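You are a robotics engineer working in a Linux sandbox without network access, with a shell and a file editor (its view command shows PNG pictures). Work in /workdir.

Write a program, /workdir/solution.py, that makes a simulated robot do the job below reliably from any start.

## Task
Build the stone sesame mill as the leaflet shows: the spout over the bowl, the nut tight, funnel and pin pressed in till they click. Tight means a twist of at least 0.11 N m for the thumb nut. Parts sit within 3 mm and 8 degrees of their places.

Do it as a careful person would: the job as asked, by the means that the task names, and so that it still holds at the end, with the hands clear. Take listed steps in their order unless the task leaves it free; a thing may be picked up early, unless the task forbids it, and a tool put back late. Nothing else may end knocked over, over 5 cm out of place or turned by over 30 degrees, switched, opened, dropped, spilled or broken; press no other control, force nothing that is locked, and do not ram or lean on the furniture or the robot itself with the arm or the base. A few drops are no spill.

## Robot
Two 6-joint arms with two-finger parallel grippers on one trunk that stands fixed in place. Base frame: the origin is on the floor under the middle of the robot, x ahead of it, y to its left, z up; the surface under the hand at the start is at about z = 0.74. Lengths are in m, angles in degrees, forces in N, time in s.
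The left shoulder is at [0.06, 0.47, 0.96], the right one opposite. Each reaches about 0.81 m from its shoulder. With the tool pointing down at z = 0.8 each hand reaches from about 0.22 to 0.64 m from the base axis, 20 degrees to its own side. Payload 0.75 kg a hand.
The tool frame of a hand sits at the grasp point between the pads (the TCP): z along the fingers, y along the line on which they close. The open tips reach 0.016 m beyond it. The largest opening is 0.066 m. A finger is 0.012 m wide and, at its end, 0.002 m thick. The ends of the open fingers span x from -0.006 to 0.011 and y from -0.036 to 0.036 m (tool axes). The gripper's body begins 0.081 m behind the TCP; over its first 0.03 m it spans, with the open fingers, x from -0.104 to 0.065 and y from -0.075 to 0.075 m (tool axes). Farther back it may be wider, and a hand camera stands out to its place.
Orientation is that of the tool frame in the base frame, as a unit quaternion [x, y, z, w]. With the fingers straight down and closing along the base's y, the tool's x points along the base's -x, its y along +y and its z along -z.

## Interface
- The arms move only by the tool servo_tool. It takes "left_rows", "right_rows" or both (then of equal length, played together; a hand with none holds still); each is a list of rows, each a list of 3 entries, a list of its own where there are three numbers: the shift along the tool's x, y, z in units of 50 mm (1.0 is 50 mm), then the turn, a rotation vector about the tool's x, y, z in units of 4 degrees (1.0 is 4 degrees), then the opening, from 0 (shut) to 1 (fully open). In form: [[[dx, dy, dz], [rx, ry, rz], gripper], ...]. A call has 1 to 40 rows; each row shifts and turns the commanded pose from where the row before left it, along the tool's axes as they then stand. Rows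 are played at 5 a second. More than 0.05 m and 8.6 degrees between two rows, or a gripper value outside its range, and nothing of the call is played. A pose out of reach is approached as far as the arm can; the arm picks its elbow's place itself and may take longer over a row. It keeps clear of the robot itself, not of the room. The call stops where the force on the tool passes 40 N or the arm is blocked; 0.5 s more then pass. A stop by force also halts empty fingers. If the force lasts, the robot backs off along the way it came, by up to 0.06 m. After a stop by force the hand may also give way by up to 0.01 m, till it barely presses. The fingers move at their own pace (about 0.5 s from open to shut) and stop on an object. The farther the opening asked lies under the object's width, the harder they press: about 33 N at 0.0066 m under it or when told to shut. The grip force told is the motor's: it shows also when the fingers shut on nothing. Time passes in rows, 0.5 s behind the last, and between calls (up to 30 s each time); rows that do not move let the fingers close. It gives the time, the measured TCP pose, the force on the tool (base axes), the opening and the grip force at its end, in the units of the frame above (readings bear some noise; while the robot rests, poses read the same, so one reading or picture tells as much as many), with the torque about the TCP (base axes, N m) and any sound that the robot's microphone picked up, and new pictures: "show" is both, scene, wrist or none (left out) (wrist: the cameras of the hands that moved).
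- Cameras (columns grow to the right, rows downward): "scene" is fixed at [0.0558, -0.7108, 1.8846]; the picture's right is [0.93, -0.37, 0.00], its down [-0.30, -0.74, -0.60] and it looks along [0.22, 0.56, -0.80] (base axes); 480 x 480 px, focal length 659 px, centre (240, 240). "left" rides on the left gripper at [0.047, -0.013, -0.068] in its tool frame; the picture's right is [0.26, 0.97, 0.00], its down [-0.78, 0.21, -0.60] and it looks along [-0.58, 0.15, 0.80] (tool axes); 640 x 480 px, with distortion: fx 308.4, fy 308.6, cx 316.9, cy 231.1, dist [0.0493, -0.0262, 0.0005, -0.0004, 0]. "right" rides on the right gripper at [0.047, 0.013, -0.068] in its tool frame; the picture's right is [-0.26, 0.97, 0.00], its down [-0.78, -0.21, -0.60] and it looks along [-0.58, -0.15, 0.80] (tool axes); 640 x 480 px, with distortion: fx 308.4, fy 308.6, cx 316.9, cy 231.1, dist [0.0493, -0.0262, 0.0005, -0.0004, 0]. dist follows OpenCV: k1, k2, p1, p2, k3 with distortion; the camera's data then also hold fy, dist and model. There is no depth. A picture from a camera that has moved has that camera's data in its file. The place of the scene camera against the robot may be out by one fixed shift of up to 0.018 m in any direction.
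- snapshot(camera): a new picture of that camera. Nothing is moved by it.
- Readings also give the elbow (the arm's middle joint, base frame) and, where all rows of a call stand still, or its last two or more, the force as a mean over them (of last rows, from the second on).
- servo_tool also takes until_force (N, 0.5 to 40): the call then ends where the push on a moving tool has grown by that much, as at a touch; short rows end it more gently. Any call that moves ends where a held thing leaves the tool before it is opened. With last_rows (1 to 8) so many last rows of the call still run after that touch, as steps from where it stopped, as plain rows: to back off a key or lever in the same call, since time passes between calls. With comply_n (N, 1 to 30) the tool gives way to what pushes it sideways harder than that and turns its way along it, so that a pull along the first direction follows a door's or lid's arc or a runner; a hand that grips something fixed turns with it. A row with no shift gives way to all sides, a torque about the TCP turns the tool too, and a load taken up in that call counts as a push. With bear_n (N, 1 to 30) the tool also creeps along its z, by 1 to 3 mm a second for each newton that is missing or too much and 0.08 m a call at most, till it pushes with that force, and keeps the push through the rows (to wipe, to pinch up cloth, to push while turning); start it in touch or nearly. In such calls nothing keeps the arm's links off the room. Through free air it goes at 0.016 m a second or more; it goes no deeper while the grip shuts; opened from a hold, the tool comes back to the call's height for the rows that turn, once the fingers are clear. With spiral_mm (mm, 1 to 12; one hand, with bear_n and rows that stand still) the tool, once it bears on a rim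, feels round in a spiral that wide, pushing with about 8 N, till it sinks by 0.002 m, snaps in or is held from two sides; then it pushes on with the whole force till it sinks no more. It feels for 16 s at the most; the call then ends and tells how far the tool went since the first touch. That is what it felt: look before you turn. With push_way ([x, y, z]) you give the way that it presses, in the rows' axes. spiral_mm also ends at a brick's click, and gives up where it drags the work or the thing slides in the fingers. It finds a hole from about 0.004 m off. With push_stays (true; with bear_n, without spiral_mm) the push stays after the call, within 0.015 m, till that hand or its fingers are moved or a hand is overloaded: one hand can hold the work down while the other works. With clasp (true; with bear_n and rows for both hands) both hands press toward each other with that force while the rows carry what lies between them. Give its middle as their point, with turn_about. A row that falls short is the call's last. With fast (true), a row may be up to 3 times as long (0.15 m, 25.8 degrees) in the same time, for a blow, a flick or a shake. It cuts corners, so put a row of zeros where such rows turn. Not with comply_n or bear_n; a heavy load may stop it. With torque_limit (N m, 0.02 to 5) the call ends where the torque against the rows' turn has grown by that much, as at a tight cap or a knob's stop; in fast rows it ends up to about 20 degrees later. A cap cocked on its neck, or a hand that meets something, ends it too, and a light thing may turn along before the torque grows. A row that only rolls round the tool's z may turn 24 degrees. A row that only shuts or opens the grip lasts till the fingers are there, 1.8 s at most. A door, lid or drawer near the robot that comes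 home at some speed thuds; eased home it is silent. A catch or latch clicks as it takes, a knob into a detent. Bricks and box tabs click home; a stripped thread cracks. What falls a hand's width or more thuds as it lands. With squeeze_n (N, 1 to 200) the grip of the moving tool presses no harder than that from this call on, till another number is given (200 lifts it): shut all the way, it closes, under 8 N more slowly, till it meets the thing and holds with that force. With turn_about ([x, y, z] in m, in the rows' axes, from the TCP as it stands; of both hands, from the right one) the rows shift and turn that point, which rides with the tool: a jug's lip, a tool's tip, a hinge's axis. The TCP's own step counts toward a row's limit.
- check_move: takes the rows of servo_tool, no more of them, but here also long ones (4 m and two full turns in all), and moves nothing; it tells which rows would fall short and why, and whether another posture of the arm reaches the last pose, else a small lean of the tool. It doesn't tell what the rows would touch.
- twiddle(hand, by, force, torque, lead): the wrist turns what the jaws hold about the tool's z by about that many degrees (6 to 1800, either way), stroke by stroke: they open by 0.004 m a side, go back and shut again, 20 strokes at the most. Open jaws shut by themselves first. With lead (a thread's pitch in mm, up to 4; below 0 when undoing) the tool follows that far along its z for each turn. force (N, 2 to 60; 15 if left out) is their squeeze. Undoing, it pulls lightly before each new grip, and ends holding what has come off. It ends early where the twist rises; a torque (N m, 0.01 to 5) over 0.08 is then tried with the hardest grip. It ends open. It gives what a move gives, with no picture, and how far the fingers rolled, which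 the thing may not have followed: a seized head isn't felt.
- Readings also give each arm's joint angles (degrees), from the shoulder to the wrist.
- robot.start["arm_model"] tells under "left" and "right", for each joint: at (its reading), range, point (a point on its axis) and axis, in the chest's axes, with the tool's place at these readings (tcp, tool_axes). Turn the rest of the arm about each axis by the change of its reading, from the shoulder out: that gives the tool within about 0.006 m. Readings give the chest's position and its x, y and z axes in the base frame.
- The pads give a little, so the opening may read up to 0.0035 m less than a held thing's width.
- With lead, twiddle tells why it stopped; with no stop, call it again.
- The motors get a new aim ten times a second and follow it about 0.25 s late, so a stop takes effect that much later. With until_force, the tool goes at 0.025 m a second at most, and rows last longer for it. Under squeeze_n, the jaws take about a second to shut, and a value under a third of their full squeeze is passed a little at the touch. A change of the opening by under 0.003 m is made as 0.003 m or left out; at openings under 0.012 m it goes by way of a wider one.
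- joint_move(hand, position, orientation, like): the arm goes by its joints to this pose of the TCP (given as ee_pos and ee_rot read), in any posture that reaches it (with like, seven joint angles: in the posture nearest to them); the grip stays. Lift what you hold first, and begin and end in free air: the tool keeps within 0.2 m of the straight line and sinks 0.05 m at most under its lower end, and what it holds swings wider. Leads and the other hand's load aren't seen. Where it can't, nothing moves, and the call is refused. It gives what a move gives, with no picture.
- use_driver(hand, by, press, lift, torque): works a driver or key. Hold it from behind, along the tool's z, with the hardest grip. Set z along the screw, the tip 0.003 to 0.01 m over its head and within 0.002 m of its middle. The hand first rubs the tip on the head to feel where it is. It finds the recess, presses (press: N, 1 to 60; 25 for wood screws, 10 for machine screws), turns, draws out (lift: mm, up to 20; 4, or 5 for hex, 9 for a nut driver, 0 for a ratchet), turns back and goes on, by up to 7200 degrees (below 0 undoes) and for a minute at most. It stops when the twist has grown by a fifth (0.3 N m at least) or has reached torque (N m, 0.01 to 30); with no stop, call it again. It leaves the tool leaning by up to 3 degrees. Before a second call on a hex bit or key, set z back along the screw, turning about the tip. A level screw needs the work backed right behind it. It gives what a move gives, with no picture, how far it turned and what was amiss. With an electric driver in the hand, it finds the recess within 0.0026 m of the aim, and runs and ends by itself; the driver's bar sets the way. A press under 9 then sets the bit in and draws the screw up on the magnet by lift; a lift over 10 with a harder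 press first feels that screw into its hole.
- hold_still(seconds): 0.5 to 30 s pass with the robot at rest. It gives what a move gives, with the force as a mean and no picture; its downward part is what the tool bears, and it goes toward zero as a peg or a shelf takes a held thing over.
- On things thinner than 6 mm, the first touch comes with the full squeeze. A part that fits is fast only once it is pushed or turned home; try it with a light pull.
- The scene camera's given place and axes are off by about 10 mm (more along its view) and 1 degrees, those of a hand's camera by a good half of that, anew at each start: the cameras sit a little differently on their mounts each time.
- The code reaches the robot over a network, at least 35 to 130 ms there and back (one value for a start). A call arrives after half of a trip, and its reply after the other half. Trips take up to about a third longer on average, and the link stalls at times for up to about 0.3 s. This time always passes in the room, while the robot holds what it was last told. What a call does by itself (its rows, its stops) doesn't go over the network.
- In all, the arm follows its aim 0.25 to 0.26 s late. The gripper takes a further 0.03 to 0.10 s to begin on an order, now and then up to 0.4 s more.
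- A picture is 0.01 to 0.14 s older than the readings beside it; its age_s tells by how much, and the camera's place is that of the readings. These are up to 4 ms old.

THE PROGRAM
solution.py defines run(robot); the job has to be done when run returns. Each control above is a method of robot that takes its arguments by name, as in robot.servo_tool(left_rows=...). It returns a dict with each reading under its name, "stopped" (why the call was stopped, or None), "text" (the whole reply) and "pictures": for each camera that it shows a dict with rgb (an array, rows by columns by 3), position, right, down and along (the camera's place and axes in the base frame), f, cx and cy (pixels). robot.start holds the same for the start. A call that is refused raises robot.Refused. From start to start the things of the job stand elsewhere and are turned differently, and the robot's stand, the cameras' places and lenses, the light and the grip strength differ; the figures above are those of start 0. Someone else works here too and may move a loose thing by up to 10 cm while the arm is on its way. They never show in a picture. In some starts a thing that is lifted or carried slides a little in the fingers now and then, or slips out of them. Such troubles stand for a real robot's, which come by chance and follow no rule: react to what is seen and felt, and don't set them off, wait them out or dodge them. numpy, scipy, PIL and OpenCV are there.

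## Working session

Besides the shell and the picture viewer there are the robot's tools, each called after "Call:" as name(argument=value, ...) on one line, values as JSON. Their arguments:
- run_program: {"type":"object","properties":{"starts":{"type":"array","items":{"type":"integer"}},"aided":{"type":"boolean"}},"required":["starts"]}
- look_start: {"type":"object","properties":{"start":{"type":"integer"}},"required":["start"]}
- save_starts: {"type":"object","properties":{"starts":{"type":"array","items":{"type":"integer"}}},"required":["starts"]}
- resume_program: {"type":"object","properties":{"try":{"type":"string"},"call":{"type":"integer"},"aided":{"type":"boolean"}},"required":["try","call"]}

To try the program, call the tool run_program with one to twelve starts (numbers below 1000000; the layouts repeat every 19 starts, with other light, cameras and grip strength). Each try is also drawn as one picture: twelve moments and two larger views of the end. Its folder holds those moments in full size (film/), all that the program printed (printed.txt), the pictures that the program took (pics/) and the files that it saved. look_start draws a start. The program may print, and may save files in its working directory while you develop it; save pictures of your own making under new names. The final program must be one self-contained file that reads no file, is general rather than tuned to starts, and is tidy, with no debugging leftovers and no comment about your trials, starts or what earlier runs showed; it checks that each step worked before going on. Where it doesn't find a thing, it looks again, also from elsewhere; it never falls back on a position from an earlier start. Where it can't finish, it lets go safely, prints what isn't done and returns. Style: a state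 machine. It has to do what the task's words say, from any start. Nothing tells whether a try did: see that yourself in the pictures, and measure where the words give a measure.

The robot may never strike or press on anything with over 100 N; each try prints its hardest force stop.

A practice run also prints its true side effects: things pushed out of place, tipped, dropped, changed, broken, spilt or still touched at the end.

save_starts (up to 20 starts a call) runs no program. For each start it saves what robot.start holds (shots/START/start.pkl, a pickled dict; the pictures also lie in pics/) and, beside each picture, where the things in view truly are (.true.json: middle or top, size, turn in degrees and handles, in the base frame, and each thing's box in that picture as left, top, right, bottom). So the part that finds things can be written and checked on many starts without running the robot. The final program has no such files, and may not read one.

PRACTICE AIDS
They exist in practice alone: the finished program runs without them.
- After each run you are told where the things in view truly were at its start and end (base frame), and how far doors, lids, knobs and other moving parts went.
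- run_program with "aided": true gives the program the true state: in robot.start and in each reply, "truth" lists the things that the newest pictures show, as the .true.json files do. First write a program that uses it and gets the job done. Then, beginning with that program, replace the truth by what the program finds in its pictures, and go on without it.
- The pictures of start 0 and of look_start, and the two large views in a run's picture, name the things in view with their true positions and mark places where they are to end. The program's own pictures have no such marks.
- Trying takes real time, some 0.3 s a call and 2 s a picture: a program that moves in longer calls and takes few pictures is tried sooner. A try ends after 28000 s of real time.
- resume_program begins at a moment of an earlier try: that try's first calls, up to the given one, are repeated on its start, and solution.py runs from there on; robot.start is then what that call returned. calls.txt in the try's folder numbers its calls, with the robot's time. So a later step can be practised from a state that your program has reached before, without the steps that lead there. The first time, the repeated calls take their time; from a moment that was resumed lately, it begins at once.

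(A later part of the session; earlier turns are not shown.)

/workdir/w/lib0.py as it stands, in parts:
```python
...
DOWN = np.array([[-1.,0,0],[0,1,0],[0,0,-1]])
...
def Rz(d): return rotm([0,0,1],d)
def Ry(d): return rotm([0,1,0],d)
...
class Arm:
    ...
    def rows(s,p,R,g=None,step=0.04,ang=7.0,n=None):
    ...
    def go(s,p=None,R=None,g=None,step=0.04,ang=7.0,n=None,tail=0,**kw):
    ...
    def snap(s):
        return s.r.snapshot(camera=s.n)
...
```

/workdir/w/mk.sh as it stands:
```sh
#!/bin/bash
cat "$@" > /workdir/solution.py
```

Call:
run_program(starts=[12], aided=true)

```text
start 12: the program ran to its end; ended at 22 s after 26 calls; force stops 0; side effects: none; picture: runs/003_start12/film.png
truly, at the start (base frame, m): mill base middle [0.477, 0.052, 0.826], turned -89.0 degrees; sesame bowl middle [0.324, 0.019, 0.757], turned -104.0 degrees; catch pan middle [0.4, 0.365, 0.756], turned -100.0 degrees; furrowed millstone middle [0.586, 0.396, 0.766], turned -45.0 degrees; runner stone middle [0.514, 0.271, 0.769], turned -100.0 degrees; brass collar middle [0.358, -0.391, 0.746], turned -106.0 degrees; wooden grip middle [0.456, -0.288, 0.771], turned 35.0 degrees; thumb nut middle [0.299, -0.094, 0.748], turned -122.0 degrees; copper funnel middle [0.607, -0.231, 0.756], turned -96.0 degrees; handle pin middle [0.418, -0.154, 0.756], turned 119.0 degrees; mill fittings board middle [0.455, -0.215, 0.751], turned -90.0 degrees; millstone board middle [0.45, 0.345, 0.744], turned -100.0 degrees; sesame mill leaflet middle [0.746, 0.062, 0.873], turned -83.0 degrees
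truly, at the end (base frame, m): mill base middle [0.477, 0.052, 0.826], turned -89.0 degrees; sesame bowl middle [0.324, 0.019, 0.757], turned -104.0 degrees; catch pan middle [0.4, 0.365, 0.756], turned -100.0 degrees; furrowed millstone middle [0.586, 0.396, 0.766], turned -45.0 degrees; runner stone middle [0.514, 0.271, 0.769], turned -100.0 degrees; brass collar middle [0.358, -0.391, 0.746], turned -106.0 degrees; wooden grip middle [0.456, -0.288, 0.771], turned 35.0 degrees; thumb nut middle [0.299, -0.094, 0.748], turned -122.0 degrees; copper funnel middle [0.607, -0.231, 0.756], turned -96.0 degrees; handle pin middle [0.418, -0.154, 0.756], turned 119.0 degrees; millstone board middle [0.45, 0.345, 0.744], turned -100.0 degrees; mill fittings board middle [0.455, -0.215, 0.751], turned -90.0 degrees; blue tea bowl middle [0.423, -0.638, 0.763], turned -90.0 degrees
07]
right_force: [-8.5, -8.3, -4.5]
right_moment: [0.23, -0.11, -0.01]
right_gripper_width: 0.0659
right_finger_force: 0.0
right_joint angles: [46.3, 29.2, 0.0, 66.5, 0.1, 85.5, 45.9]
right_elbow: [0.1972, -0.327, 1.1929]
left joints allow a turn about the tool's z of: [190.0, -150.0]
chest position: [-0.0003, 0.0, 0.96]
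chest axes: [[1.0, 0.0, 0.0], [0.0, 1.0, 0.0], [0.0, 0.0, 1.0]]
dict_keys(['stopped', 'text', 'time', 'left_ee_pos', 'left_ee_rot', 'left_force', 'left_moment', 'left_gripper_width', 'left_finger_force', 'left_joint angles', 'left_elbow', 'right_ee_pos', 'right_ee_rot', 'right_force', 'right_moment', 'right_gripper_width', 'right_finger_force', 'right_joint angles', 'right_elbow', "left joints allow a turn about the tool's z of", 'chest position', 'chest axes', 'truth', 'pictures'])
right t 3.1 cmd [ 0.64 -0.1   1.04] err [-84.9  -5.  -25.9] rot [ 0.     12.7398  0.    ] f [-8.6 -8.  -2. ] w 0.0659 stop None
right t 4.0 cmd [0.64 0.   1.04] err [ -84.1 -104.6  -23.4] rot [ 0.2191 12.2677  0.0691] f [-0.2 -0.9  2.7] w 0.0659 stop None
right t 5.0 cmd [0.64 0.1  1.04] err [ -84.5 -203.7  -23.4] rot [ 0.219  12.1553  0.0691] f [-8.  -7.3 -0.9] w 0.0659 stop None
right t 5.9 cmd [0.64 0.19 1.04] err [ -85.8 -292.   -23.5] rot [ 0.1845 12.1553  0.1786] f [-2.1 -2.5  1. ] w 0.0659 stop None
right t 7.7 cmd [0.6  0.19 0.98] err [ -98.2 -290.6  -29.7] rot [-0.7951 13.0989  0.2309] f [16.  15.7  1.2] w 0.0659 stop None
right t 9.4 cmd [0.6  0.1  0.98] err [ -96.3 -291.7  -25. ] rot [-0.5478 12.8522 -0.1727] f [13.4 11.   0.3] w 0.0659 stop None
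right t 11.2 cmd [0.6  0.   0.98] err [ -95.6 -291.9  -23.9] rot [ 0.0345 12.8523 -0.1096] f [13.   7.1 -1.2] w 0.0659 stop None
right t 12.9 cmd [ 0.6  -0.1   0.98] err [ -94.  -291.   -22.8] rot [ 0.4724 12.9866  0.0286] f [12.5  2.8 -1.7] w 0.0659 stop None
right t 14.4 cmd [ 0.57 -0.1   0.92] err [-106.7 -291.1  -13.1] rot [ 0.4381 12.7397  0.1381] f [11.5  1.2 -2.5] w 0.0659 stop None
right t 16.2 cmd [0.57 0.   0.92] err [-111.4 -291.9   -8.2] rot [ 0.4034 12.043   0.2476] f [-7.7 -5.9 -0.9] w 0.0659 stop None
right t 17.9 cmd [0.57 0.1  0.92] err [-109.5 -293.7   -7.6] rot [ 0.2595 12.1553  0.3226] f [-8.4 -7.8 -0.5] w 0.0659 stop None
right t 19.7 cmd [0.57 0.19 0.92] err [-109.5 -293.7   -8.3] rot [ 0.0404 12.043   0.2535] f [ -9.6 -11.   -1. ] w 0.0659 stop None
taken
right t 22.4 cmd [ 0.4  -0.1   1.05] err [ -78.1 -292.7   18.5] rot [ 0.4593 12.5158  0.1148] f [ 5.3  1.5 -1.5] w 0.0659 stop None
```

```bash
cd /workdir; ls runs/003_start12 runs/003_start12/pics; head -30 runs/003_start12/printed.txt; cat runs/003_start12/calls.txt | cut -c1-400 | head -10
```

```text
runs/003_start12:
calls.txt
film
film.png
pics
printed.txt
solution.py

runs/003_start12/pics:
000_left.json
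000_left.png
000_right.json
000_right.png
000_scene.json
000_scene.png
003_right.json
003_right.png
005_right.json
005_right.png
007_right.json
007_right.png
010_right.json
010_right.png
012_right.json
012_right.png
014_right.json
014_right.png
017_right.json
017_right.png
019_right.json
019_right.png
021_right.json
021_right.png
024_right.json
024_right.png
026_right.json
026_right.png
028_right.json
028_right.png
['Refused', '__class__', '__delattr__', '__dict__', '__dir__', '__doc__', '__eq__', '__firstlineno__', '__format__', '__ge__', '__getattr__', '__getattribute__', '__getstate__', '__gt__', '__hash__', '__init__', '__init_subclass__', '__le__', '__lt__', '__module__', '__ne__', '__new__', '__reduce__', '__reduce_ex__', '__repr__', '__setattr__', '__sizeof__', '__static_attributes__', '__str__', '__subclasshook__', '__weakref__', '_answer', '_n', 'start']
left t 1.4 cmd [0.33 0.35 1.02] err [ 2.3 -2.8 -1.4] rot [-0.1146  0.      0.3438] f [ 8.7 -4.9  1.8] w 0.0659 stop None
time: 1.4
left_ee_pos: [0.3323, 0.3472, 1.0186]
left_ee_rot: [-0.003, 1.0, -0.001, 0.0]
left_force: [8.7, -4.9, 1.8]
left_moment: [-0.19, -0.23, 0.03]
left_gripper_width: 0.0659
left_finger_force: 0.1
left_joint angles: [24.2, -10.8, 0.0, 109.9, 0.1, 80.9, 24.4]
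left_elbow: [0.0619, 0.4689, 1.2661]
right_ee_pos: [0.4001, -0.1133, 0.964]
right_ee_rot: [-0.003, 1.0, -0.006, -0.007]
right_force: [-8.5, -8.3, -4.5]
right_moment: [0.23, -0.11, -0.01]
right_gripper_width: 0.0659
right_finger_force: 0.0
right_joint angles: [46.3, 29.2, 0.0, 66.5, 0.1, 85.5, 45.9]
right_elbow: [0.1972, -0.327, 1.1929]
left joints allow a turn about the tool's z of: [190.0, -150.0]
chest position: [-0.0003, 0.0, 0.96]
chest axes: [[1.0, 0.0, 0.0], [0.0, 1.0, 0.0], [0.0, 0.0, 1.0]]
dict_keys(['stopped', 'text', 'time', 'left_ee_pos', 'left_ee_rot', 'left_force', 'left_moment', 'left_gripper_width', 'left_finger_force', 'left_joint angles', 'left_elbow', 'right_ee_pos', 'right_ee_rot', 'right_force', 'right_moment', 'right_gripper_width', 'right_finger_force', 'right_joint angles', 'right_elbow', "left joints allow a turn about the tool's z of", 'chest position', 'chest axes', 'truth', 'pictures'])
right t 3.1 cmd [ 0.64 -0.1   1.04] err [-84.9  -5.  -25.9] rot [ 0.     12.7398  0.    ] f [-8.6 -8.  -2. ] w 0.0659 stop None
right t 4.0 cmd [0.64 0.   1.04] err [ -84.1 -104.6  -23.4] rot [ 0.2191 12.2677  0.0691] f [-0.2 -0.9  2.7] w 0.0659 stop None
right t 5.0 cmd [0.64 0.1  1.04] err [ -84.5 -203.7  -23.4] rot [ 0.219  12.1553  0.0691] f [-8.  -7.3 -0.9] w 0.0659 stop None
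right t 5.9 cmd [0.64 0.19 1.04] err [ -85.8 -292.   -23.5] rot [ 0.1845 12.1553  0.1786] f [-2.1 -2.5  1. ] w 0.0659 stop None
right t 7.7 cmd [0.6  0.19 0.98] err [ -98.2 -290.6  -29.7] rot [-0.7951 13.0989  0.2309] f [16.  15.7  1.2] w 0.0659 stop None
right t 9.4 cmd [0.6  0.1  0.98] err [ -96.3 -291.7  -25. ] rot [-0.5478 12.8522 -0.1727] f [13.4 11.   0.3] w 0.0659 stop None
right t 11.2 cmd [0.6  0.   0.98] err [ -95.6 -291.9  -23.9] rot [ 0.0345 12.8523 -0.1096] f [13.   7.1 -1.2] w 0.0659 stop None
1 1.4 s servo_tool
2 3.1 s servo_tool
3 3.2 s snapshot
4 4.0 s servo_tool
5 4.1 s snapshot
6 5.0 s servo_tool
7 5.1 s snapshot
8 5.9 s servo_tool
9 6.0 s snapshot
10 7.7 s servo_tool
```

View /workdir/runs/003_start12/film.png

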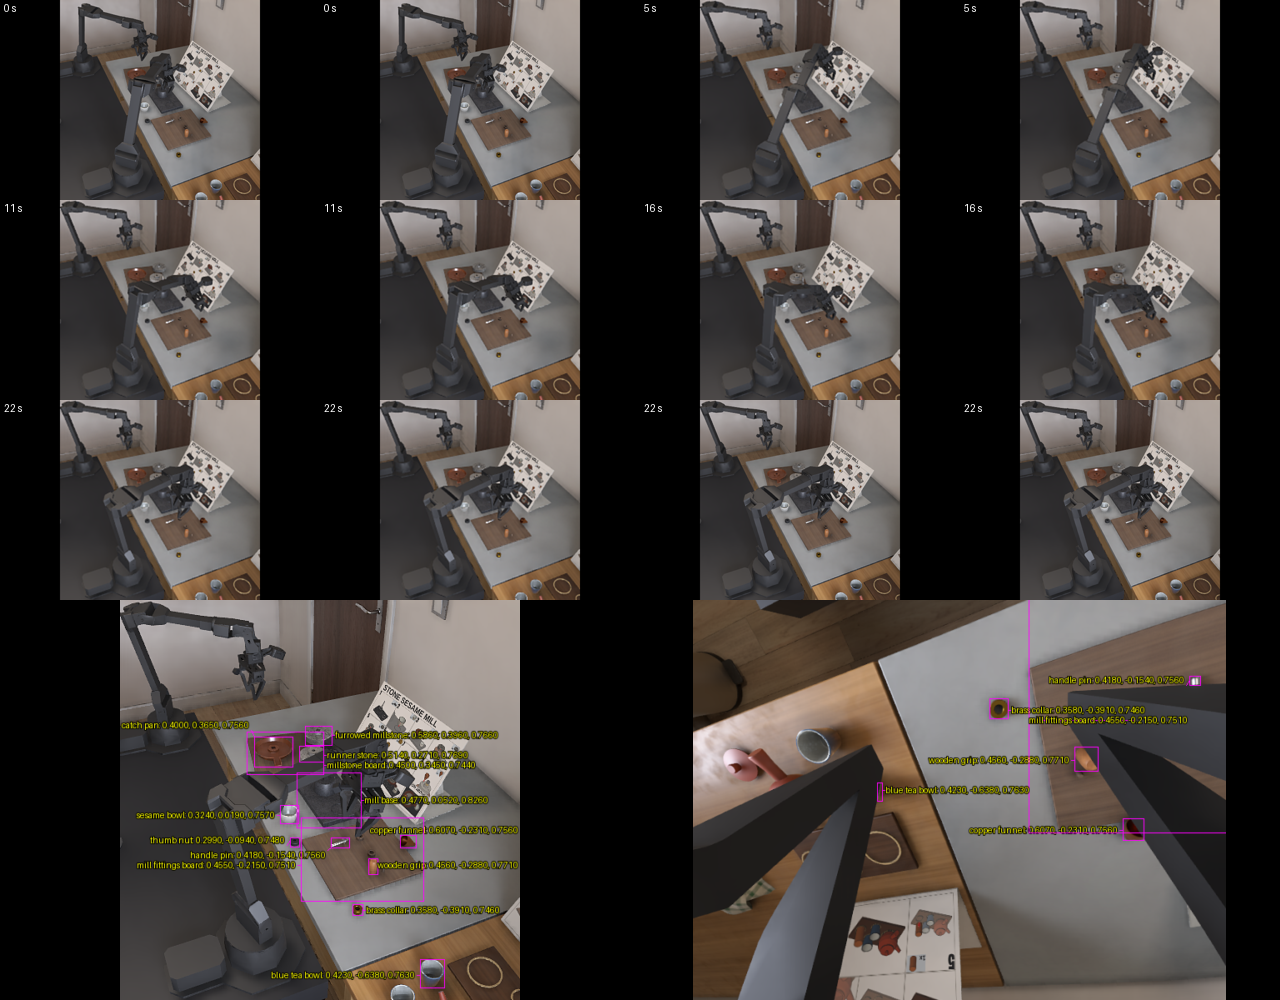

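```bash
cd /workdir; python3 -c "
from PIL import Image
W=Image.new('RGB',(640*3,480*2))
for i,s in enumerate(['003','007','010','017','021','028']):
    W.paste(Image.open(f'runs/003_start12/pics/{s}_right.png').rotate(180),((i%3)*640,(i//3)*480))
W.save('w/t.png')
"
```

```text
(no output)
```

View /workdir/w/t.png

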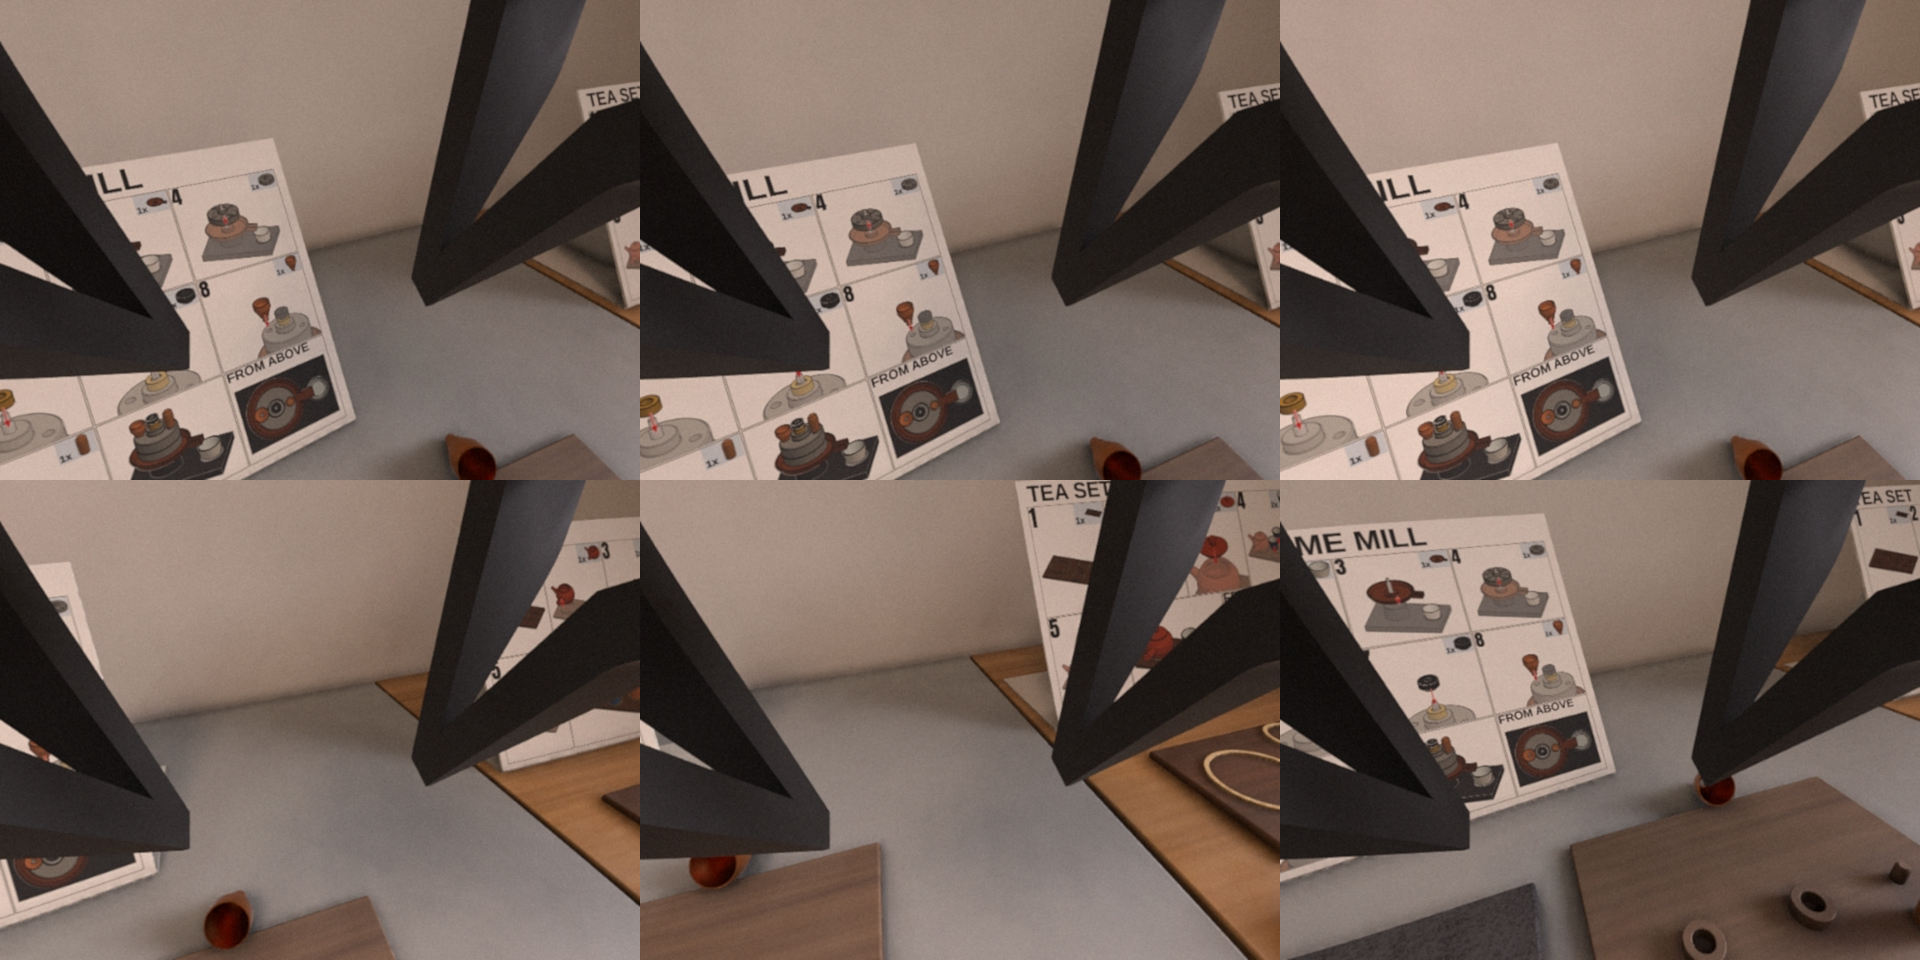

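```bash
cd /workdir; cat >> w/lib0.py <<'EOF'
SH={'left':np.array([0.06,0.47,0.96]),'right':np.array([0.06,-0.47,0.96])}
L1,L2,L3,OFF=0.3059,0.300,0.1997,11.25
def ik(hand,p,R):
    w=np.asarray(p)-R[:,2]*L3-SH[hand]
    phi=np.arctan2(w[1],w[0]); r=np.hypot(w[0],w[1]); d=np.linalg.norm(w)
    c=(d*d-L1*L1-L2*L2)/(2*L1*L2)
    e=np.arccos(np.clip(c,-1,1))
    a1=np.arctan2(r,w[2])-np.arctan2(L2*np.sin(e),L1+L2*np.cos(e))
    F=Rz(np.degrees(phi))@Ry(np.degrees(a1+e))
    M=F.T@R
    q6=np.degrees(np.arccos(np.clip(M[2,2],-1,1)))
    q5=np.degrees(np.arctan2(M[1,2],M[0,2])); q7=np.degrees(np.arctan2(M[2,1],-M[2,0]))
    s=-1 if hand=='left' else 1
    return np.array([s*np.degrees(phi),np.degrees(a1)-OFF,0,np.degrees(e)+OFF,s*q5,q6,s*q7]),d
def toolR(heading,tilt,roll=0):
    "fingers lean by tilt from straight down toward heading"
    return Rz(heading)@Ry(-tilt)@DOWN@Rz(roll)
def radial(hand,p):
    v=np.asarray(p)-SH[hand]; return np.degrees(np.arctan2(v[1],v[0]))
EOF
cat > w/t.py <<'EOF'
exec(open('w/lib0.py').read())
for s in (0,1,5):
    S=pickle.load(open(f'shots/{s}/start.pkl','rb'))
    for h in ('left','right'):
        print(ik(h,S[h+'_ee_pos'],Rot.from_quat(S[h+'_ee_rot']).as_matrix()),S[h+'_joint angles'])
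for h,pts in (('left',[(0.56,0.17,1.0),(0.55,0.07,1.0),(0.53,0.17,0.92),(0.52,0.07,0.92),(0.50,0.17,0.86)]),('right',[(0.54,-0.13,1.0),(0.54,-0.02,1.0),(0.52,-0.02,0.93),(0.51,-0.13,0.9)])):
    for p in pts:
        print(h,p,ik(h,p,toolR(-15 if h=='left' else 10,45)))
EOF
python3 w/t.py
```

```text
(array([41.8685, 12.1257,  0.    , 82.0439, -0.046 , 86.6394, 41.6423]), np.float64(0.4939164255919261)) [41.9, 12.2, 0.0, 81.9, 0.0, 86.8, 41.6]
(array([52.5772, 19.138 ,  0.    , 76.7172, -0.0345, 85.1299, 52.3512]), np.float64(0.5096892662408407)) [52.5, 19.2, 0.0, 76.7, 0.1, 85.2, 52.3]
(array([55.4821, 32.7214,  0.    , 60.4452,  0.1451, 87.6306, 55.1313]), np.float64(0.5509221523732091)) [55.5, 32.8, 0.0, 60.3, 0.2, 87.7, 55.1]
(array([39.4177,  3.1749,  0.    , 98.5517,  0.0084, 79.007 , 39.1869]), np.float64(0.4384234904042412)) [39.4, 3.2, 0.0, 98.5, 0.0, 79.1, 39.1]
(array([40.0087,  4.644 ,  0.    , 87.4622, -0.0713, 88.701 , 39.8962]), np.float64(0.47677813395435853)) [40.0, 4.7, 0.0, 87.4, 0.0, 88.8, 39.8]
(array([55.4292, 32.2933,  0.    , 61.1775,  0.0147, 87.5148, 55.1993]), np.float64(0.549299340824277)) [55.4, 32.3, 0.0, 61.1, 0.1, 87.6, 55.1]
left (0.56, 0.17, 1.0) (array([ 35.9256,  20.2385,   0.    ,  85.1573, -26.5065,  34.4627,  37.4821]), np.float64(0.4842010010601324))
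left (0.55, 0.07, 1.0) (array([ 45.787 ,  32.0871,   0.    ,  65.8221, -30.4042,  45.6548,  45.1472]), np.float64(0.5384877295216824))
left (0.53, 0.17, 0.92) (array([ 38.2988,  22.0437,   0.    ,  98.9499, -45.8268,  22.9508,  60.4011]), np.float64(0.43696795277140676))
left (0.52, 0.07, 0.92) (array([ 48.3195,  32.5083,   0.    ,  81.0139, -43.2757,  34.5144,  62.7354]), np.float64(0.4970507189080574))
left (0.5, 0.17, 0.86) (array([ 40.95  ,  25.3458,   0.    , 107.5985, -74.7354,  18.7074,  92.916 ]), np.float64(0.404078882198702))
right (0.54, -0.13, 1.0) (array([ 42.7791,  23.1988,   0.    ,  80.5   , -35.0263,  41.8362,  52.0551]), np.float64(0.4985993923664911))
right (0.54, -0.02, 1.0) (array([ 51.2948,  42.0394,   0.    ,  48.2757, -33.5317,  57.6462,  51.3704]), np.float64(0.5745492099800167))
right (0.52, -0.02, 0.93) (array([ 52.973 ,  41.2015,   0.    ,  63.3186, -40.9833,  47.3021,  63.8798]), np.float64(0.5444263594389274))
right (0.51, -0.13, 0.9) (array([ 45.4155,  26.8701,   0.    ,  95.2364, -54.4636,  30.2358,  77.1123]), np.float64(0.4503369244856099))
```

```bash
cd /workdir; cat > w/e1.py <<'EOF'
def run(robot):
    L=Arm(robot,'left'); R=Arm(robot,'right')
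    L.go([0.35,0.35,1.05],DOWN)
    R.go([0.35,-0.3,1.05],DOWN)
    for p in [(0.58,0.19,1.0),(0.58,0.09,1.0),(0.56,0.09,0.945),(0.56,0.19,0.93),(0.54,0.19,0.86)]:
        L.go(p,toolR(-15,50),tail=2); L.snap()
    L.go([0.5,0.25,1.05])
    L.go([0.35,0.35,1.05],DOWN)
    for p in [(0.56,-0.10,1.0),(0.57,-0.0,1.0),(0.56,0.0,0.945),(0.55,-0.10,0.93),(0.53,-0.10,0.86)]:
        R.go(p,toolR(5,50),tail=2); R.snap()
    for i in range(6):
        R.go(tail=1)
    for i in range(4):
        R.go(R.cp+[0,0,0.002],tail=1)
    for i in range(4):
        R.go(R.cp-[0,0,0.002],tail=1)
    rep=robot.check_move(right_rows=R.rows(np.array([0.7,0,1.0]),DOWN))
    print(rep)
    R.go([0.5,-0.1,1.05])
    rep=R.go([0.6,-0.1,1.05],DOWN); print(rep['text'])
EOF
w/mk.sh w/lib0.py w/e1.py
```

```text
(no output)
```

Call:
run_program(starts=[3], aided=true)

```text
start 3: the program ran to its end; ended at 44 s after 41 calls; force stops 0; side effects: none; picture: runs/004_start3/film.png
truly, at the start (base frame, m): mill base middle [0.42, 0.008, 0.826], turned -89.0 degrees; sesame bowl middle [0.26, 0.041, 0.757], turned -34.0 degrees; catch pan middle [0.325, 0.344, 0.756], turned -91.0 degrees; furrowed millstone middle [0.533, 0.381, 0.764], turned -166.0 degrees; runner stone middle [0.491, 0.231, 0.769], turned 93.0 degrees; brass collar middle [0.484, -0.178, 0.754], turned 14.0 degrees; wooden grip middle [0.454, -0.367, 0.771], turned 6.0 degrees; thumb nut middle [0.272, -0.042, 0.748], turned 12.0 degrees; copper funnel middle [0.27, -0.095, 0.752], turned 47.0 degrees; handle pin middle [0.379, -0.287, 0.756], turned -44.0 degrees; mill fittings board middle [0.405, -0.265, 0.751], turned -90.0 degrees; millstone board middle [0.376, 0.332, 0.744], turned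 -91.0 degrees; sesame mill leaflet middle [0.693, 0.034, 0.873], turned -96.0 degrees
truly, at the end (base frame, m): mill base middle [0.42, 0.008, 0.826], turned -89.0 degrees; sesame bowl middle [0.26, 0.041, 0.757], turned -34.0 degrees; catch pan middle [0.325, 0.344, 0.756], turned -91.0 degrees; furrowed millstone middle [0.533, 0.381, 0.764], turned -166.0 degrees; runner stone middle [0.491, 0.231, 0.769], turned 93.0 degrees; brass collar middle [0.484, -0.178, 0.754], turned 14.0 degrees; wooden grip middle [0.454, -0.367, 0.771], turned 6.0 degrees; thumb nut middle [0.272, -0.042, 0.748], turned 12.0 degrees; copper funnel middle [0.27, -0.095, 0.752], turned 47.0 degrees; handle pin middle [0.379, -0.287, 0.756], turned -44.0 degrees; sesame mill leaflet middle [0.693, 0.034, 0.873], turned -96.0 degrees; millstone board middle [0.376, 0.332, 0.744], turned -91.0 degrees; mill fittings board middle [0.405, -0.265, 0.751], turned -90.0 degrees
[0.748, 0.765]}, {'name': 'furrowed millstone', 'centre': [0.533, 0.381, 0.764], 'size': [0.099, 0.099, 0.036], 'yaw': -166.0, 'tilt': 7, 'foot_top_z': [0.739, 0.789]}, {'name': 'runner stone', 'centre': [0.491, 0.231, 0.769], 'size': [0.1, 0.1, 0.042], 'yaw': 93.0, 'tilt': 0, 'foot_top_z': [0.748, 0.79]}, {'name': 'brass collar', 'centre': [0.484, -0.178, 0.754], 'size': [0.026, 0.025, 0.012], 'yaw': 14.0, 'tilt': 0, 'foot_top_z': [0.748, 0.76]}, {'name': 'wooden grip', 'centre': [0.454, -0.367, 0.771], 'size': [0.022, 0.022, 0.046], 'yaw': 6.0, 'tilt': 0, 'foot_top_z': [0.748, 0.794]}, {'name': 'thumb nut', 'centre': [0.272, -0.042, 0.748], 'size': [0.03, 0.03, 0.016], 'yaw': 12.0, 'tilt': 0, 'foot_top_z': [0.74, 0.756]}, {'name': 'copper funnel', 'centre': [0.27, -0.095, 0.752], 'size': [0.034, 0.032, 0.044], 'yaw':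 47.0, 'tilt': 71, 'foot_top_z': [0.73, 0.775]}, {'name': 'sesame mill leaflet', 'centre': [0.693, 0.034, 0.873], 'size': [0.42, 0.193, 0.265], 'yaw': -96.0, 'tilt': 0, 'foot_top_z': [0.74, 1.005]}, {'name': 'mill fittings board', 'centre': [0.405, -0.265, 0.751], 'size': [0.25, 0.27, 0.022], 'yaw': -90.0, 'tilt': 0, 'foot_top_z': [0.74, 0.762]}, {'name': 'millstone board', 'centre': [0.376, 0.332, 0.744], 'size': [0.26, 0.27, 0.008], 'yaw': -91.0, 'tilt': 0, 'foot_top_z': [0.74, 0.748]}], 'pictures': {}}
right t 42.3 cmd [ 0.5  -0.1   1.05] err [  1.8  -0.9 -14.1] rot [-1.1383  0.8726 -0.2013] f [ 1.8  2.1 -6.2] w 0.0659 stop None
right t 43.9 cmd [ 0.6  -0.1   1.05] err [-52.2  -0.3   0.6] rot [  1.1552 -25.762    2.195 ] f [-4.5 -3.8  0.1] w 0.0659 stop None
time: 43.9
left_ee_pos: [0.3499, 0.3501, 1.0486]
left_ee_rot: [-0.001, 1.0, -0.004, -0.004]
left_force: [1.0, -0.5, -1.2]
left_moment: [-0.04, -0.11, -0.01]
left_gripper_width: 0.0659
left_finger_force: 0.0
left_joint angles: [22.1, -8.3, 0.0, 101.6, 0.6, 87.1, 22.1]
left_elbow: [0.0741, 0.464, 1.265]
right_ee_pos: [0.5478, -0.1003, 1.0506]
right_ee_rot: [-0.019, 0.975, 0.01, 0.223]
right_force: [-4.5, -3.8, 0.1]
right_moment: [0.08, -0.28, 0.02]
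right_gripper_width: 0.0659
right_finger_force: 0.1
right_joint angles: [42.3, 51.1, 0.0, 13.5, -15.8, 94.5, 35.8]
right_elbow: [0.26, -0.2878, 1.1018]
right hand out of reach, approached as far as the arm can: row 5 (row 5: the arm is stretched; short by 0.013 m and 6.0 degrees)
right joints allow a turn about the tool's z of: [140.0, -210.0]
chest position: [0.0001, -0.0, 0.96]
chest axes: [[1.0, 0.0, 0.0], [0.0, 1.0, 0.0], [0.0, 0.0, 1.0]]
```

```bash
cd /workdir; cut -c1-600 runs/004_start3/printed.txt | head -40; python3 -c "
from PIL import Image
import glob
fs=sorted(glob.glob('runs/004_start3/pics/*.png'))[3:]
print(fs)
for k,sub in enumerate((fs[:5],fs[5:])):
  W=Image.new('RGB',(640*3,480*2))
  for i,s in enumerate(sub):
    W.paste(Image.open(s).rotate(180),((i%3)*640,(i//3)*480))
  W.save(f'w/t{k}.png')
"
```

```text
left t 1.7 cmd [0.35 0.35 1.05] err [ 0.8 -0.4 -2.1] rot [0.     0.9167 0.2292] f [10.9 -4.4  4.3] w 0.0659 stop None
right t 3.3 cmd [ 0.35 -0.3   1.05] err [ 0.8  0.1 -1.2] rot [-0.1146  0.8021  0.    ] f [9.6 5.1 3.1] w 0.0659 stop None
left t 6.0 cmd [0.58 0.19 1.  ] err [-1.3  3.5 -2.4] rot [-0.2374  0.8283  0.514 ] f [-9.8  6.6  0.1] w 0.0659 stop None
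left t 7.8 cmd [0.58 0.09 1.  ] err [-2.6 -0.4 -0.8] rot [-0.0721  0.6528 -0.159 ] f [-10.2  11.1  -0.9] w 0.0659 stop None
left t 9.3 cmd [0.56  0.09  0.945] err [1.2 0.1 4.3] rot [-0.3792  0.1768  0.3541] f [ 2.  -1.6  4.8] w 0.0659 stop None
left t 11.0 cmd [0.56 0.19 0.93] err [  0.8  -0.5 -11. ] rot [0.3722 1.2163 0.1315] f [11.8 -8.7 -3.5] w 0.0659 stop None
left t 12.5 cmd [0.54 0.19 0.86] err [ 2.7 -1.7  5.1] rot [-0.5839 -0.1594  0.1603] f [ 1.  -0.3  4.6] w 0.0659 stop None
left t 14.5 cmd [0.5  0.25 1.05] err [ -1.3  -0.5 -12.1] rot [ 0.3652  1.2169 -0.1225] f [ 1.4 -1.  -6.4] w 0.0659 stop None
left t 16.7 cmd [0.35 0.35 1.05] err [ 0.8  0.2 -5.1] rot [-0.2292  0.8021  0.2292] f [ 2.4 -1.1 -5.8] w 0.0659 stop None
right t 19.3 cmd [ 0.56 -0.1   1.  ] err [-1.7 -3.2 -1.7] rot [-0.1525  0.5072 -0.3789] f [ -9.  -10.1  -1.1] w 0.0659 stop None
right t 21.2 cmd [ 0.57 -0.    1.  ] err [ 0.7  0.1 -0.3] rot [-0.0768  0.046  -0.2304] f [ -7.7 -10.   -1.1] w 0.0659 stop None
right t 22.7 cmd [0.56  0.    0.945] err [  1.6  -1.1 -19.6] rot [-1.362   1.2236 -0.2963] f [17.4 23.3 -1.3] w 0.0659 stop None
right t 24.5 cmd [ 0.55 -0.1   0.93] err [ -0.4  -1.3 -14. ] rot [-0.839   0.9901 -0.31  ] f [12.  12.8 -3.1] w 0.0659 stop None
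right t 26.0 cmd [ 0.53 -0.1   0.86] err [ 1.3 -0.4  6.4] rot [ 0.3907 -0.1899 -0.3962] f [0.4 1.1 3. ] w 0.0659 stop None
right t 27.1 cmd [ 0.53 -0.1   0.86] err [ 1.1 -0.5  6.1] rot [ 0.287  -0.1945 -0.4446] f [0.3 1.4 3.6] w 0.0659 stop None
right t 28.1 cmd [ 0.53 -0.1   0.86] err [ 1.1 -0.6  5.3] rot [ 0.3423 -0.192  -0.2925] f [-0.5  1.   3.2] w 0.0659 stop None
right t 29.2 cmd [ 0.53 -0.1   0.86] err [ 1.  -0.7  5. ] rot [ 0.3423 -0.192  -0.2925] f [-0.5  1.   4.1] w 0.0659 stop None
right t 30.2 cmd [ 0.53 -0.1   0.86] err [ 0.9 -0.8  5. ] rot [ 0.2386 -0.1966 -0.3408] f [0.2 0.4 3.6] w 0.0659 stop None
right t 31.2 cmd [ 0.53 -0.1   0.86] err [ 0.8 -0.9  4.8] rot [ 0.3423 -0.192  -0.2925] f [-0.5  0.1  3.4] w 0.0659 stop None
right t 32.2 cmd [ 0.53 -0.1   0.86] err [ 0.7 -0.9  4.5] rot [ 0.3423 -0.192  -0.2925] f [ 0.3 -0.6  3.6] w 0.0659 stop None
right t 33.2 cmd [ 0.53  -0.1    0.862] err [ 0.5 -0.8  2.3] rot [ 0.2341 -0.0929 -0.3389] f [-1.5 -2.1  2.2] w 0.0659 stop None
right t 34.2 cmd [ 0.53  -0.1    0.864] err [ 0.3 -1.  -0.3] rot [ 0.179   0.0572 -0.2374] f [-1.3 -1.3  0.2] w 0.0659 stop None
right t 35.3 cmd [ 0.53  -0.1    0.866] err [-0.7 -1.1 -3.1] rot [-0.0925  0.4057 -0.2287] f [-2.3 -4.1 -0.1] w 0.0659 stop None
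right t 36.3 cmd [ 0.53  -0.1    0.868] err [-0.8 -1.2 -5.1] rot [-0.0925  0.4057 -0.2287] f [ 1.  -0.4 -1.6] w 0.0659 stop None
right t 37.5 cmd [ 0.53  -0.1    0.866] err [-0.8 -1.2 -3. ] rot [-0.0925  0.4057 -0.2287] f [-3.5 -3.7 -0.9] w 0.0659 stop None
right t 38.5 cmd [ 0.53  -0.1    0.864] err [-0.7 -1.1 -0.9] rot [-0.0925  0.4057 -0.2287] f [-2.4 -3.8  2.2] w 0.0659 stop None
right t 39.5 cmd [ 0.53  -0.1    0.862] err [ 0.1 -1.   1.8] rot [ 0.0708  0.1564 -0.2838] f [-4.3 -5.1  3.6] w 0.0659 stop None
right t 40.5 cmd [ 0.53 -0.1   0.86] err [ 0.3 -1.1  2.2] rot [ 0.0154  0.154  -0.4359] f [-6.2 -6.5  3.4] w 0.0659 stop None
{'stopped': None, 'text': 'right hand would fall short: row 4, 5, 6, 7, 8 (row 4: the arm is stretched; short by 0.028 m and 6.0 degrees; no clear posture reaches the last pose from here)', 'right hand would fall short': 'row 4, 5, 6, 7, 8 (row 4: the arm is stretched; short by 0.028 m and 6.0 degrees; no clear posture reaches the last pose from here)', 'truth': [{'name': 'mill base', 'centre': [0.42, 0.008, 0.826], 'size': [0.23, 0.15, 0.172], 'yaw': -89.0, 'tilt': 0, 'foot_top_z': [0.74, 0.912]}, {'name': 'sesame bowl', 'centre': [0.26, 0.041, 0.757], 'size': [0.058, 0.058, 0.034], 'yaw': -3
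right t 42.3 cmd [ 0.5  -0.1   1.05] err [  1.8  -0.9 -14.1] rot [-1.1383  0.8726 -0.2013] f [ 1.8  2.1 -6.2] w 0.0659 stop None
right t 43.9 cmd [ 0.6  -0.1   1.05] err [-52.2  -0.3   0.6] rot [  1.1552 -25.762    2.195 ] f [-4.5 -3.8  0.1] w 0.0659 stop None
time: 43.9
left_ee_pos: [0.3499, 0.3501, 1.0486]
left_ee_rot: [-0.001, 1.0, -0.004, -0.004]
left_force: [1.0, -0.5, -1.2]
left_moment: [-0.04, -0.11, -0.01]
left_gripper_width: 0.0659
left_finger_force: 0.0
left_joint angles: [22.1, -8.3, 0.0, 101.6, 0.6, 87.1, 22.1]
left_elbow: [0.0741, 0.464, 1.265]
['runs/004_start3/pics/005_left.png', 'runs/004_start3/pics/007_left.png', 'runs/004_start3/pics/009_left.png', 'runs/004_start3/pics/012_left.png', 'runs/004_start3/pics/014_left.png', 'runs/004_start3/pics/019_right.png', 'runs/004_start3/pics/021_right.png', 'runs/004_start3/pics/024_right.png', 'runs/004_start3/pics/026_right.png', 'runs/004_start3/pics/028_right.png']
```

View /workdir/w/t0.png

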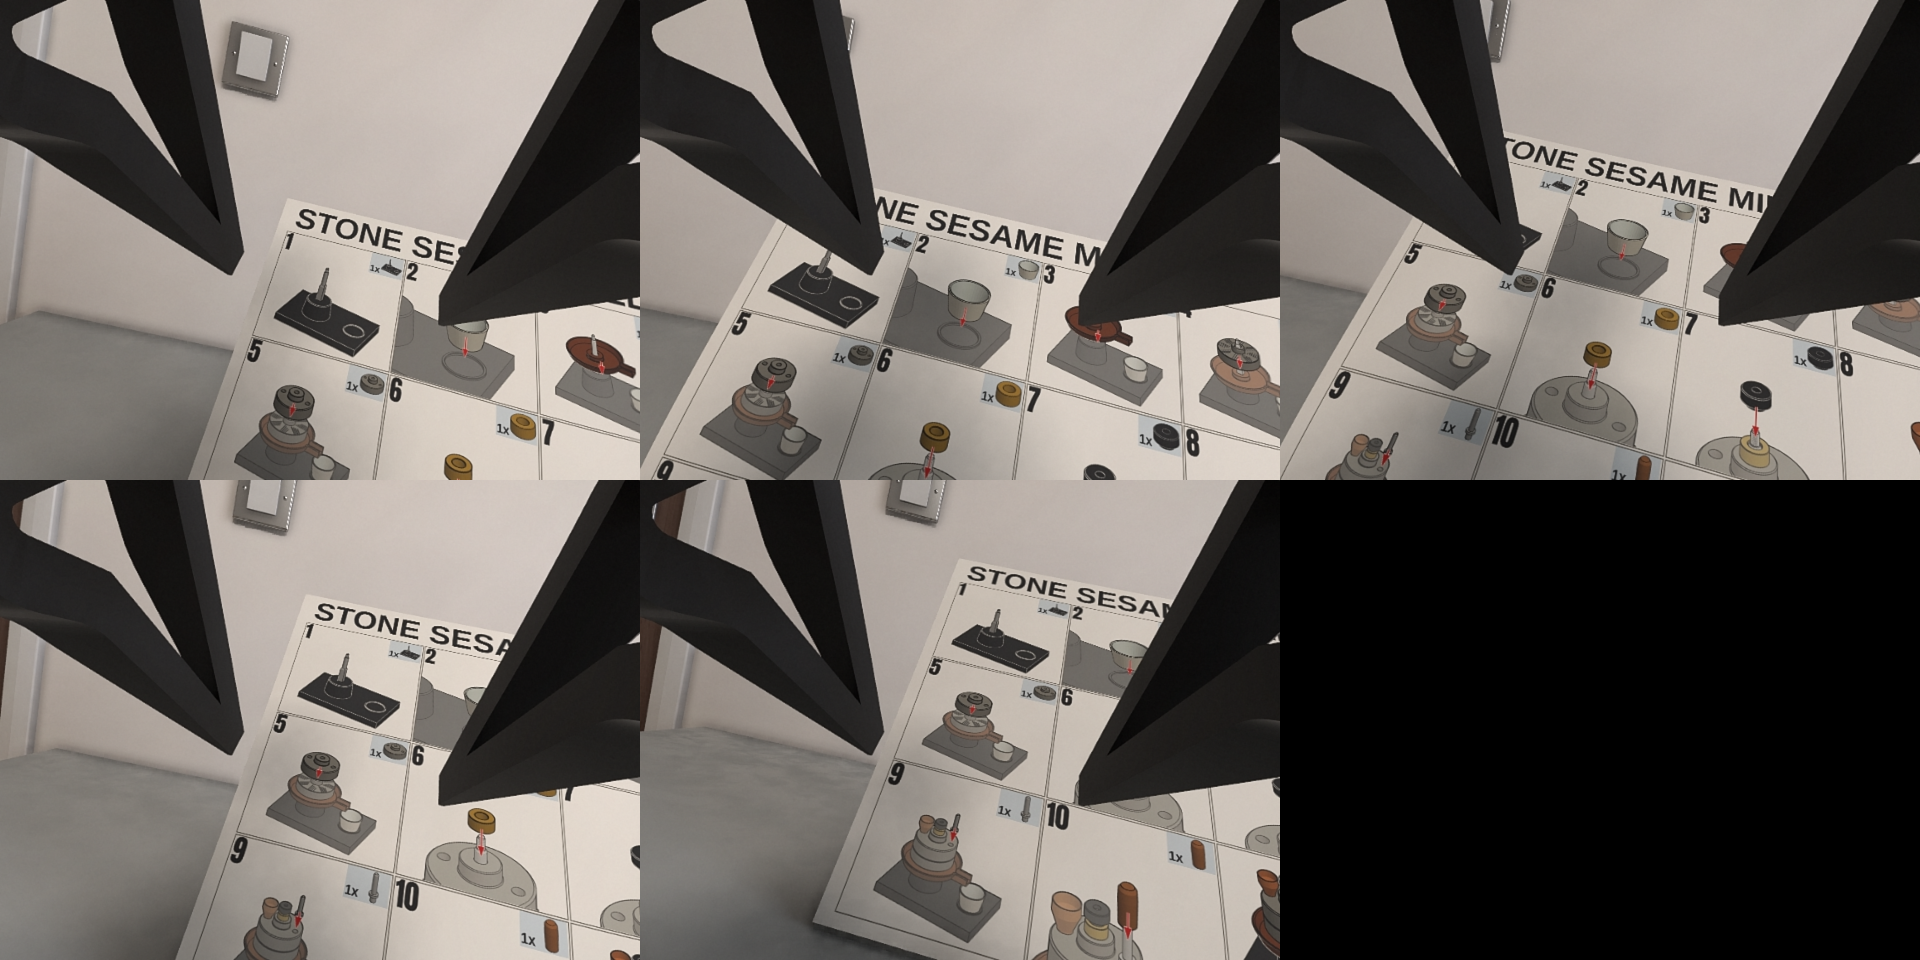

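View /workdir/w/t1.png

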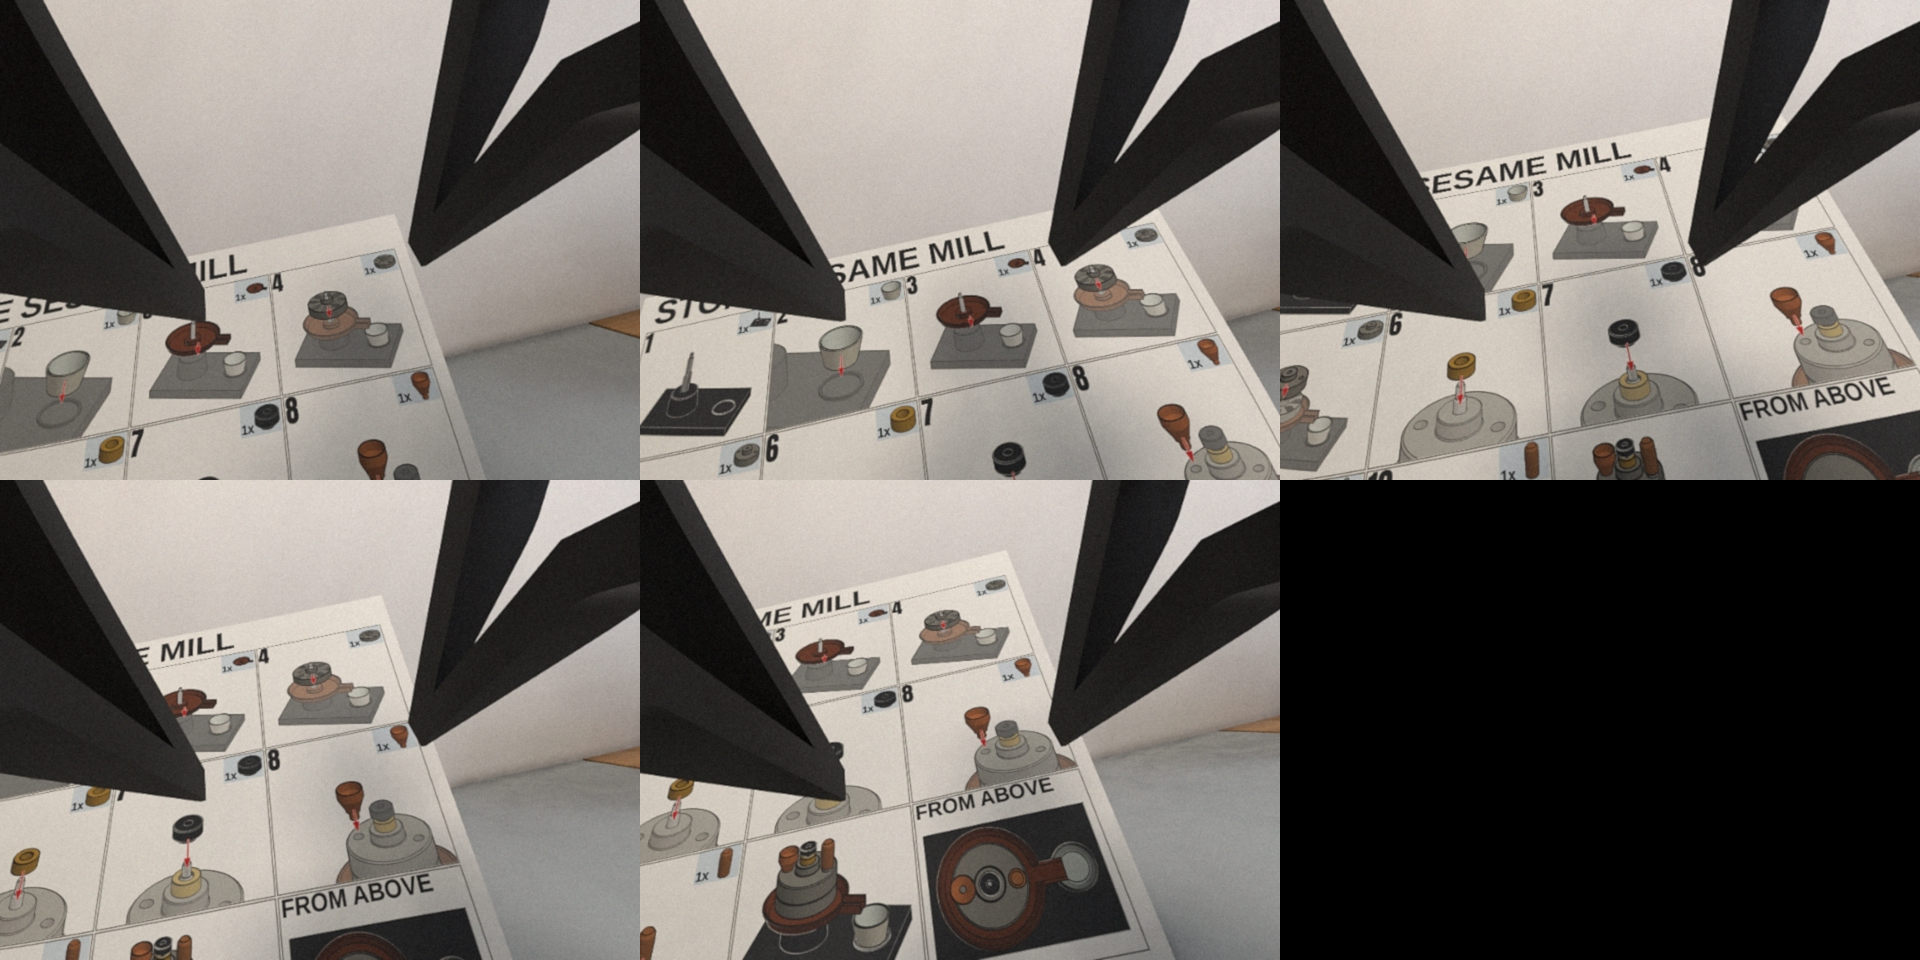

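```bash
cd /workdir
cat >> w/lib0.py <<'EOF'
def truth(rep,T={}):
    for t in rep.get('truth',[]): T[t['name']]=t
    return T
def viewpose(hand,tgt,dist,tilt,heading=None,roll=0):
    "target on the line between the fingers, dist beyond the TCP"
    tgt=np.array(tgt,float)
    R=toolR(radial(hand,tgt) if heading is None else heading,tilt,roll)
    return tgt-R[:,2]*dist,R
EOF
cat > w/e1.py <<'EOF'
def run(robot):
    L=Arm(robot,'left'); R=Arm(robot,'right')
    T=truth(robot.start)
    L.go([0.35,0.35,1.0],DOWN)
    R.go([0.35,-0.3,1.0],DOWN)
    log=[]
    def look(A,name,dist,tilt,off=(0,0,0),dh=0):
        c=np.array(T[name]['centre'])+off
        p,Rr=viewpose(A.n,c,dist,tilt,radial(A.n,c)+dh)
        q,d=ik(A.n,p,Rr)
        if d>0.595: print('skip',name,dist,tilt); return
        A.go(p,Rr,tail=1); rep=A.snap(); truth(rep)
        log.append((name,A.rep,rep))
    for n in ('catch pan','runner stone','furrowed millstone'):
        look(L,n,0.12,0); look(L,n,0.05,-15); look(L,n,0.07,30); look(L,n,0.12,10)
    L.go(L.cp+[0,0,0.1])
    look(L,'mill base',0.13,10,(0,0.04,0)); look(L,'mill base',0.07,45,(0,0.04,0.04)); look(L,'mill base',0.04,50,(0,0.04,0.07)); look(L,'mill base',0.15,30,(0,0,0))
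    L.go([0.35,0.35,1.0],DOWN)
    for n in ('sesame bowl','thumb nut','handle pin','brass collar','wooden grip','copper funnel'):
        look(R,n,0.10,10); look(R,n,0.045,0 if n!='copper funnel' else 10); look(R,n,0.05,35); R.go(R.cp+[0,0,0.06])
    pickle.dump(log,open('log.pkl','wb'))
EOF
w/mk.sh w/lib0.py w/e1.py
```

```text
(no output)
```

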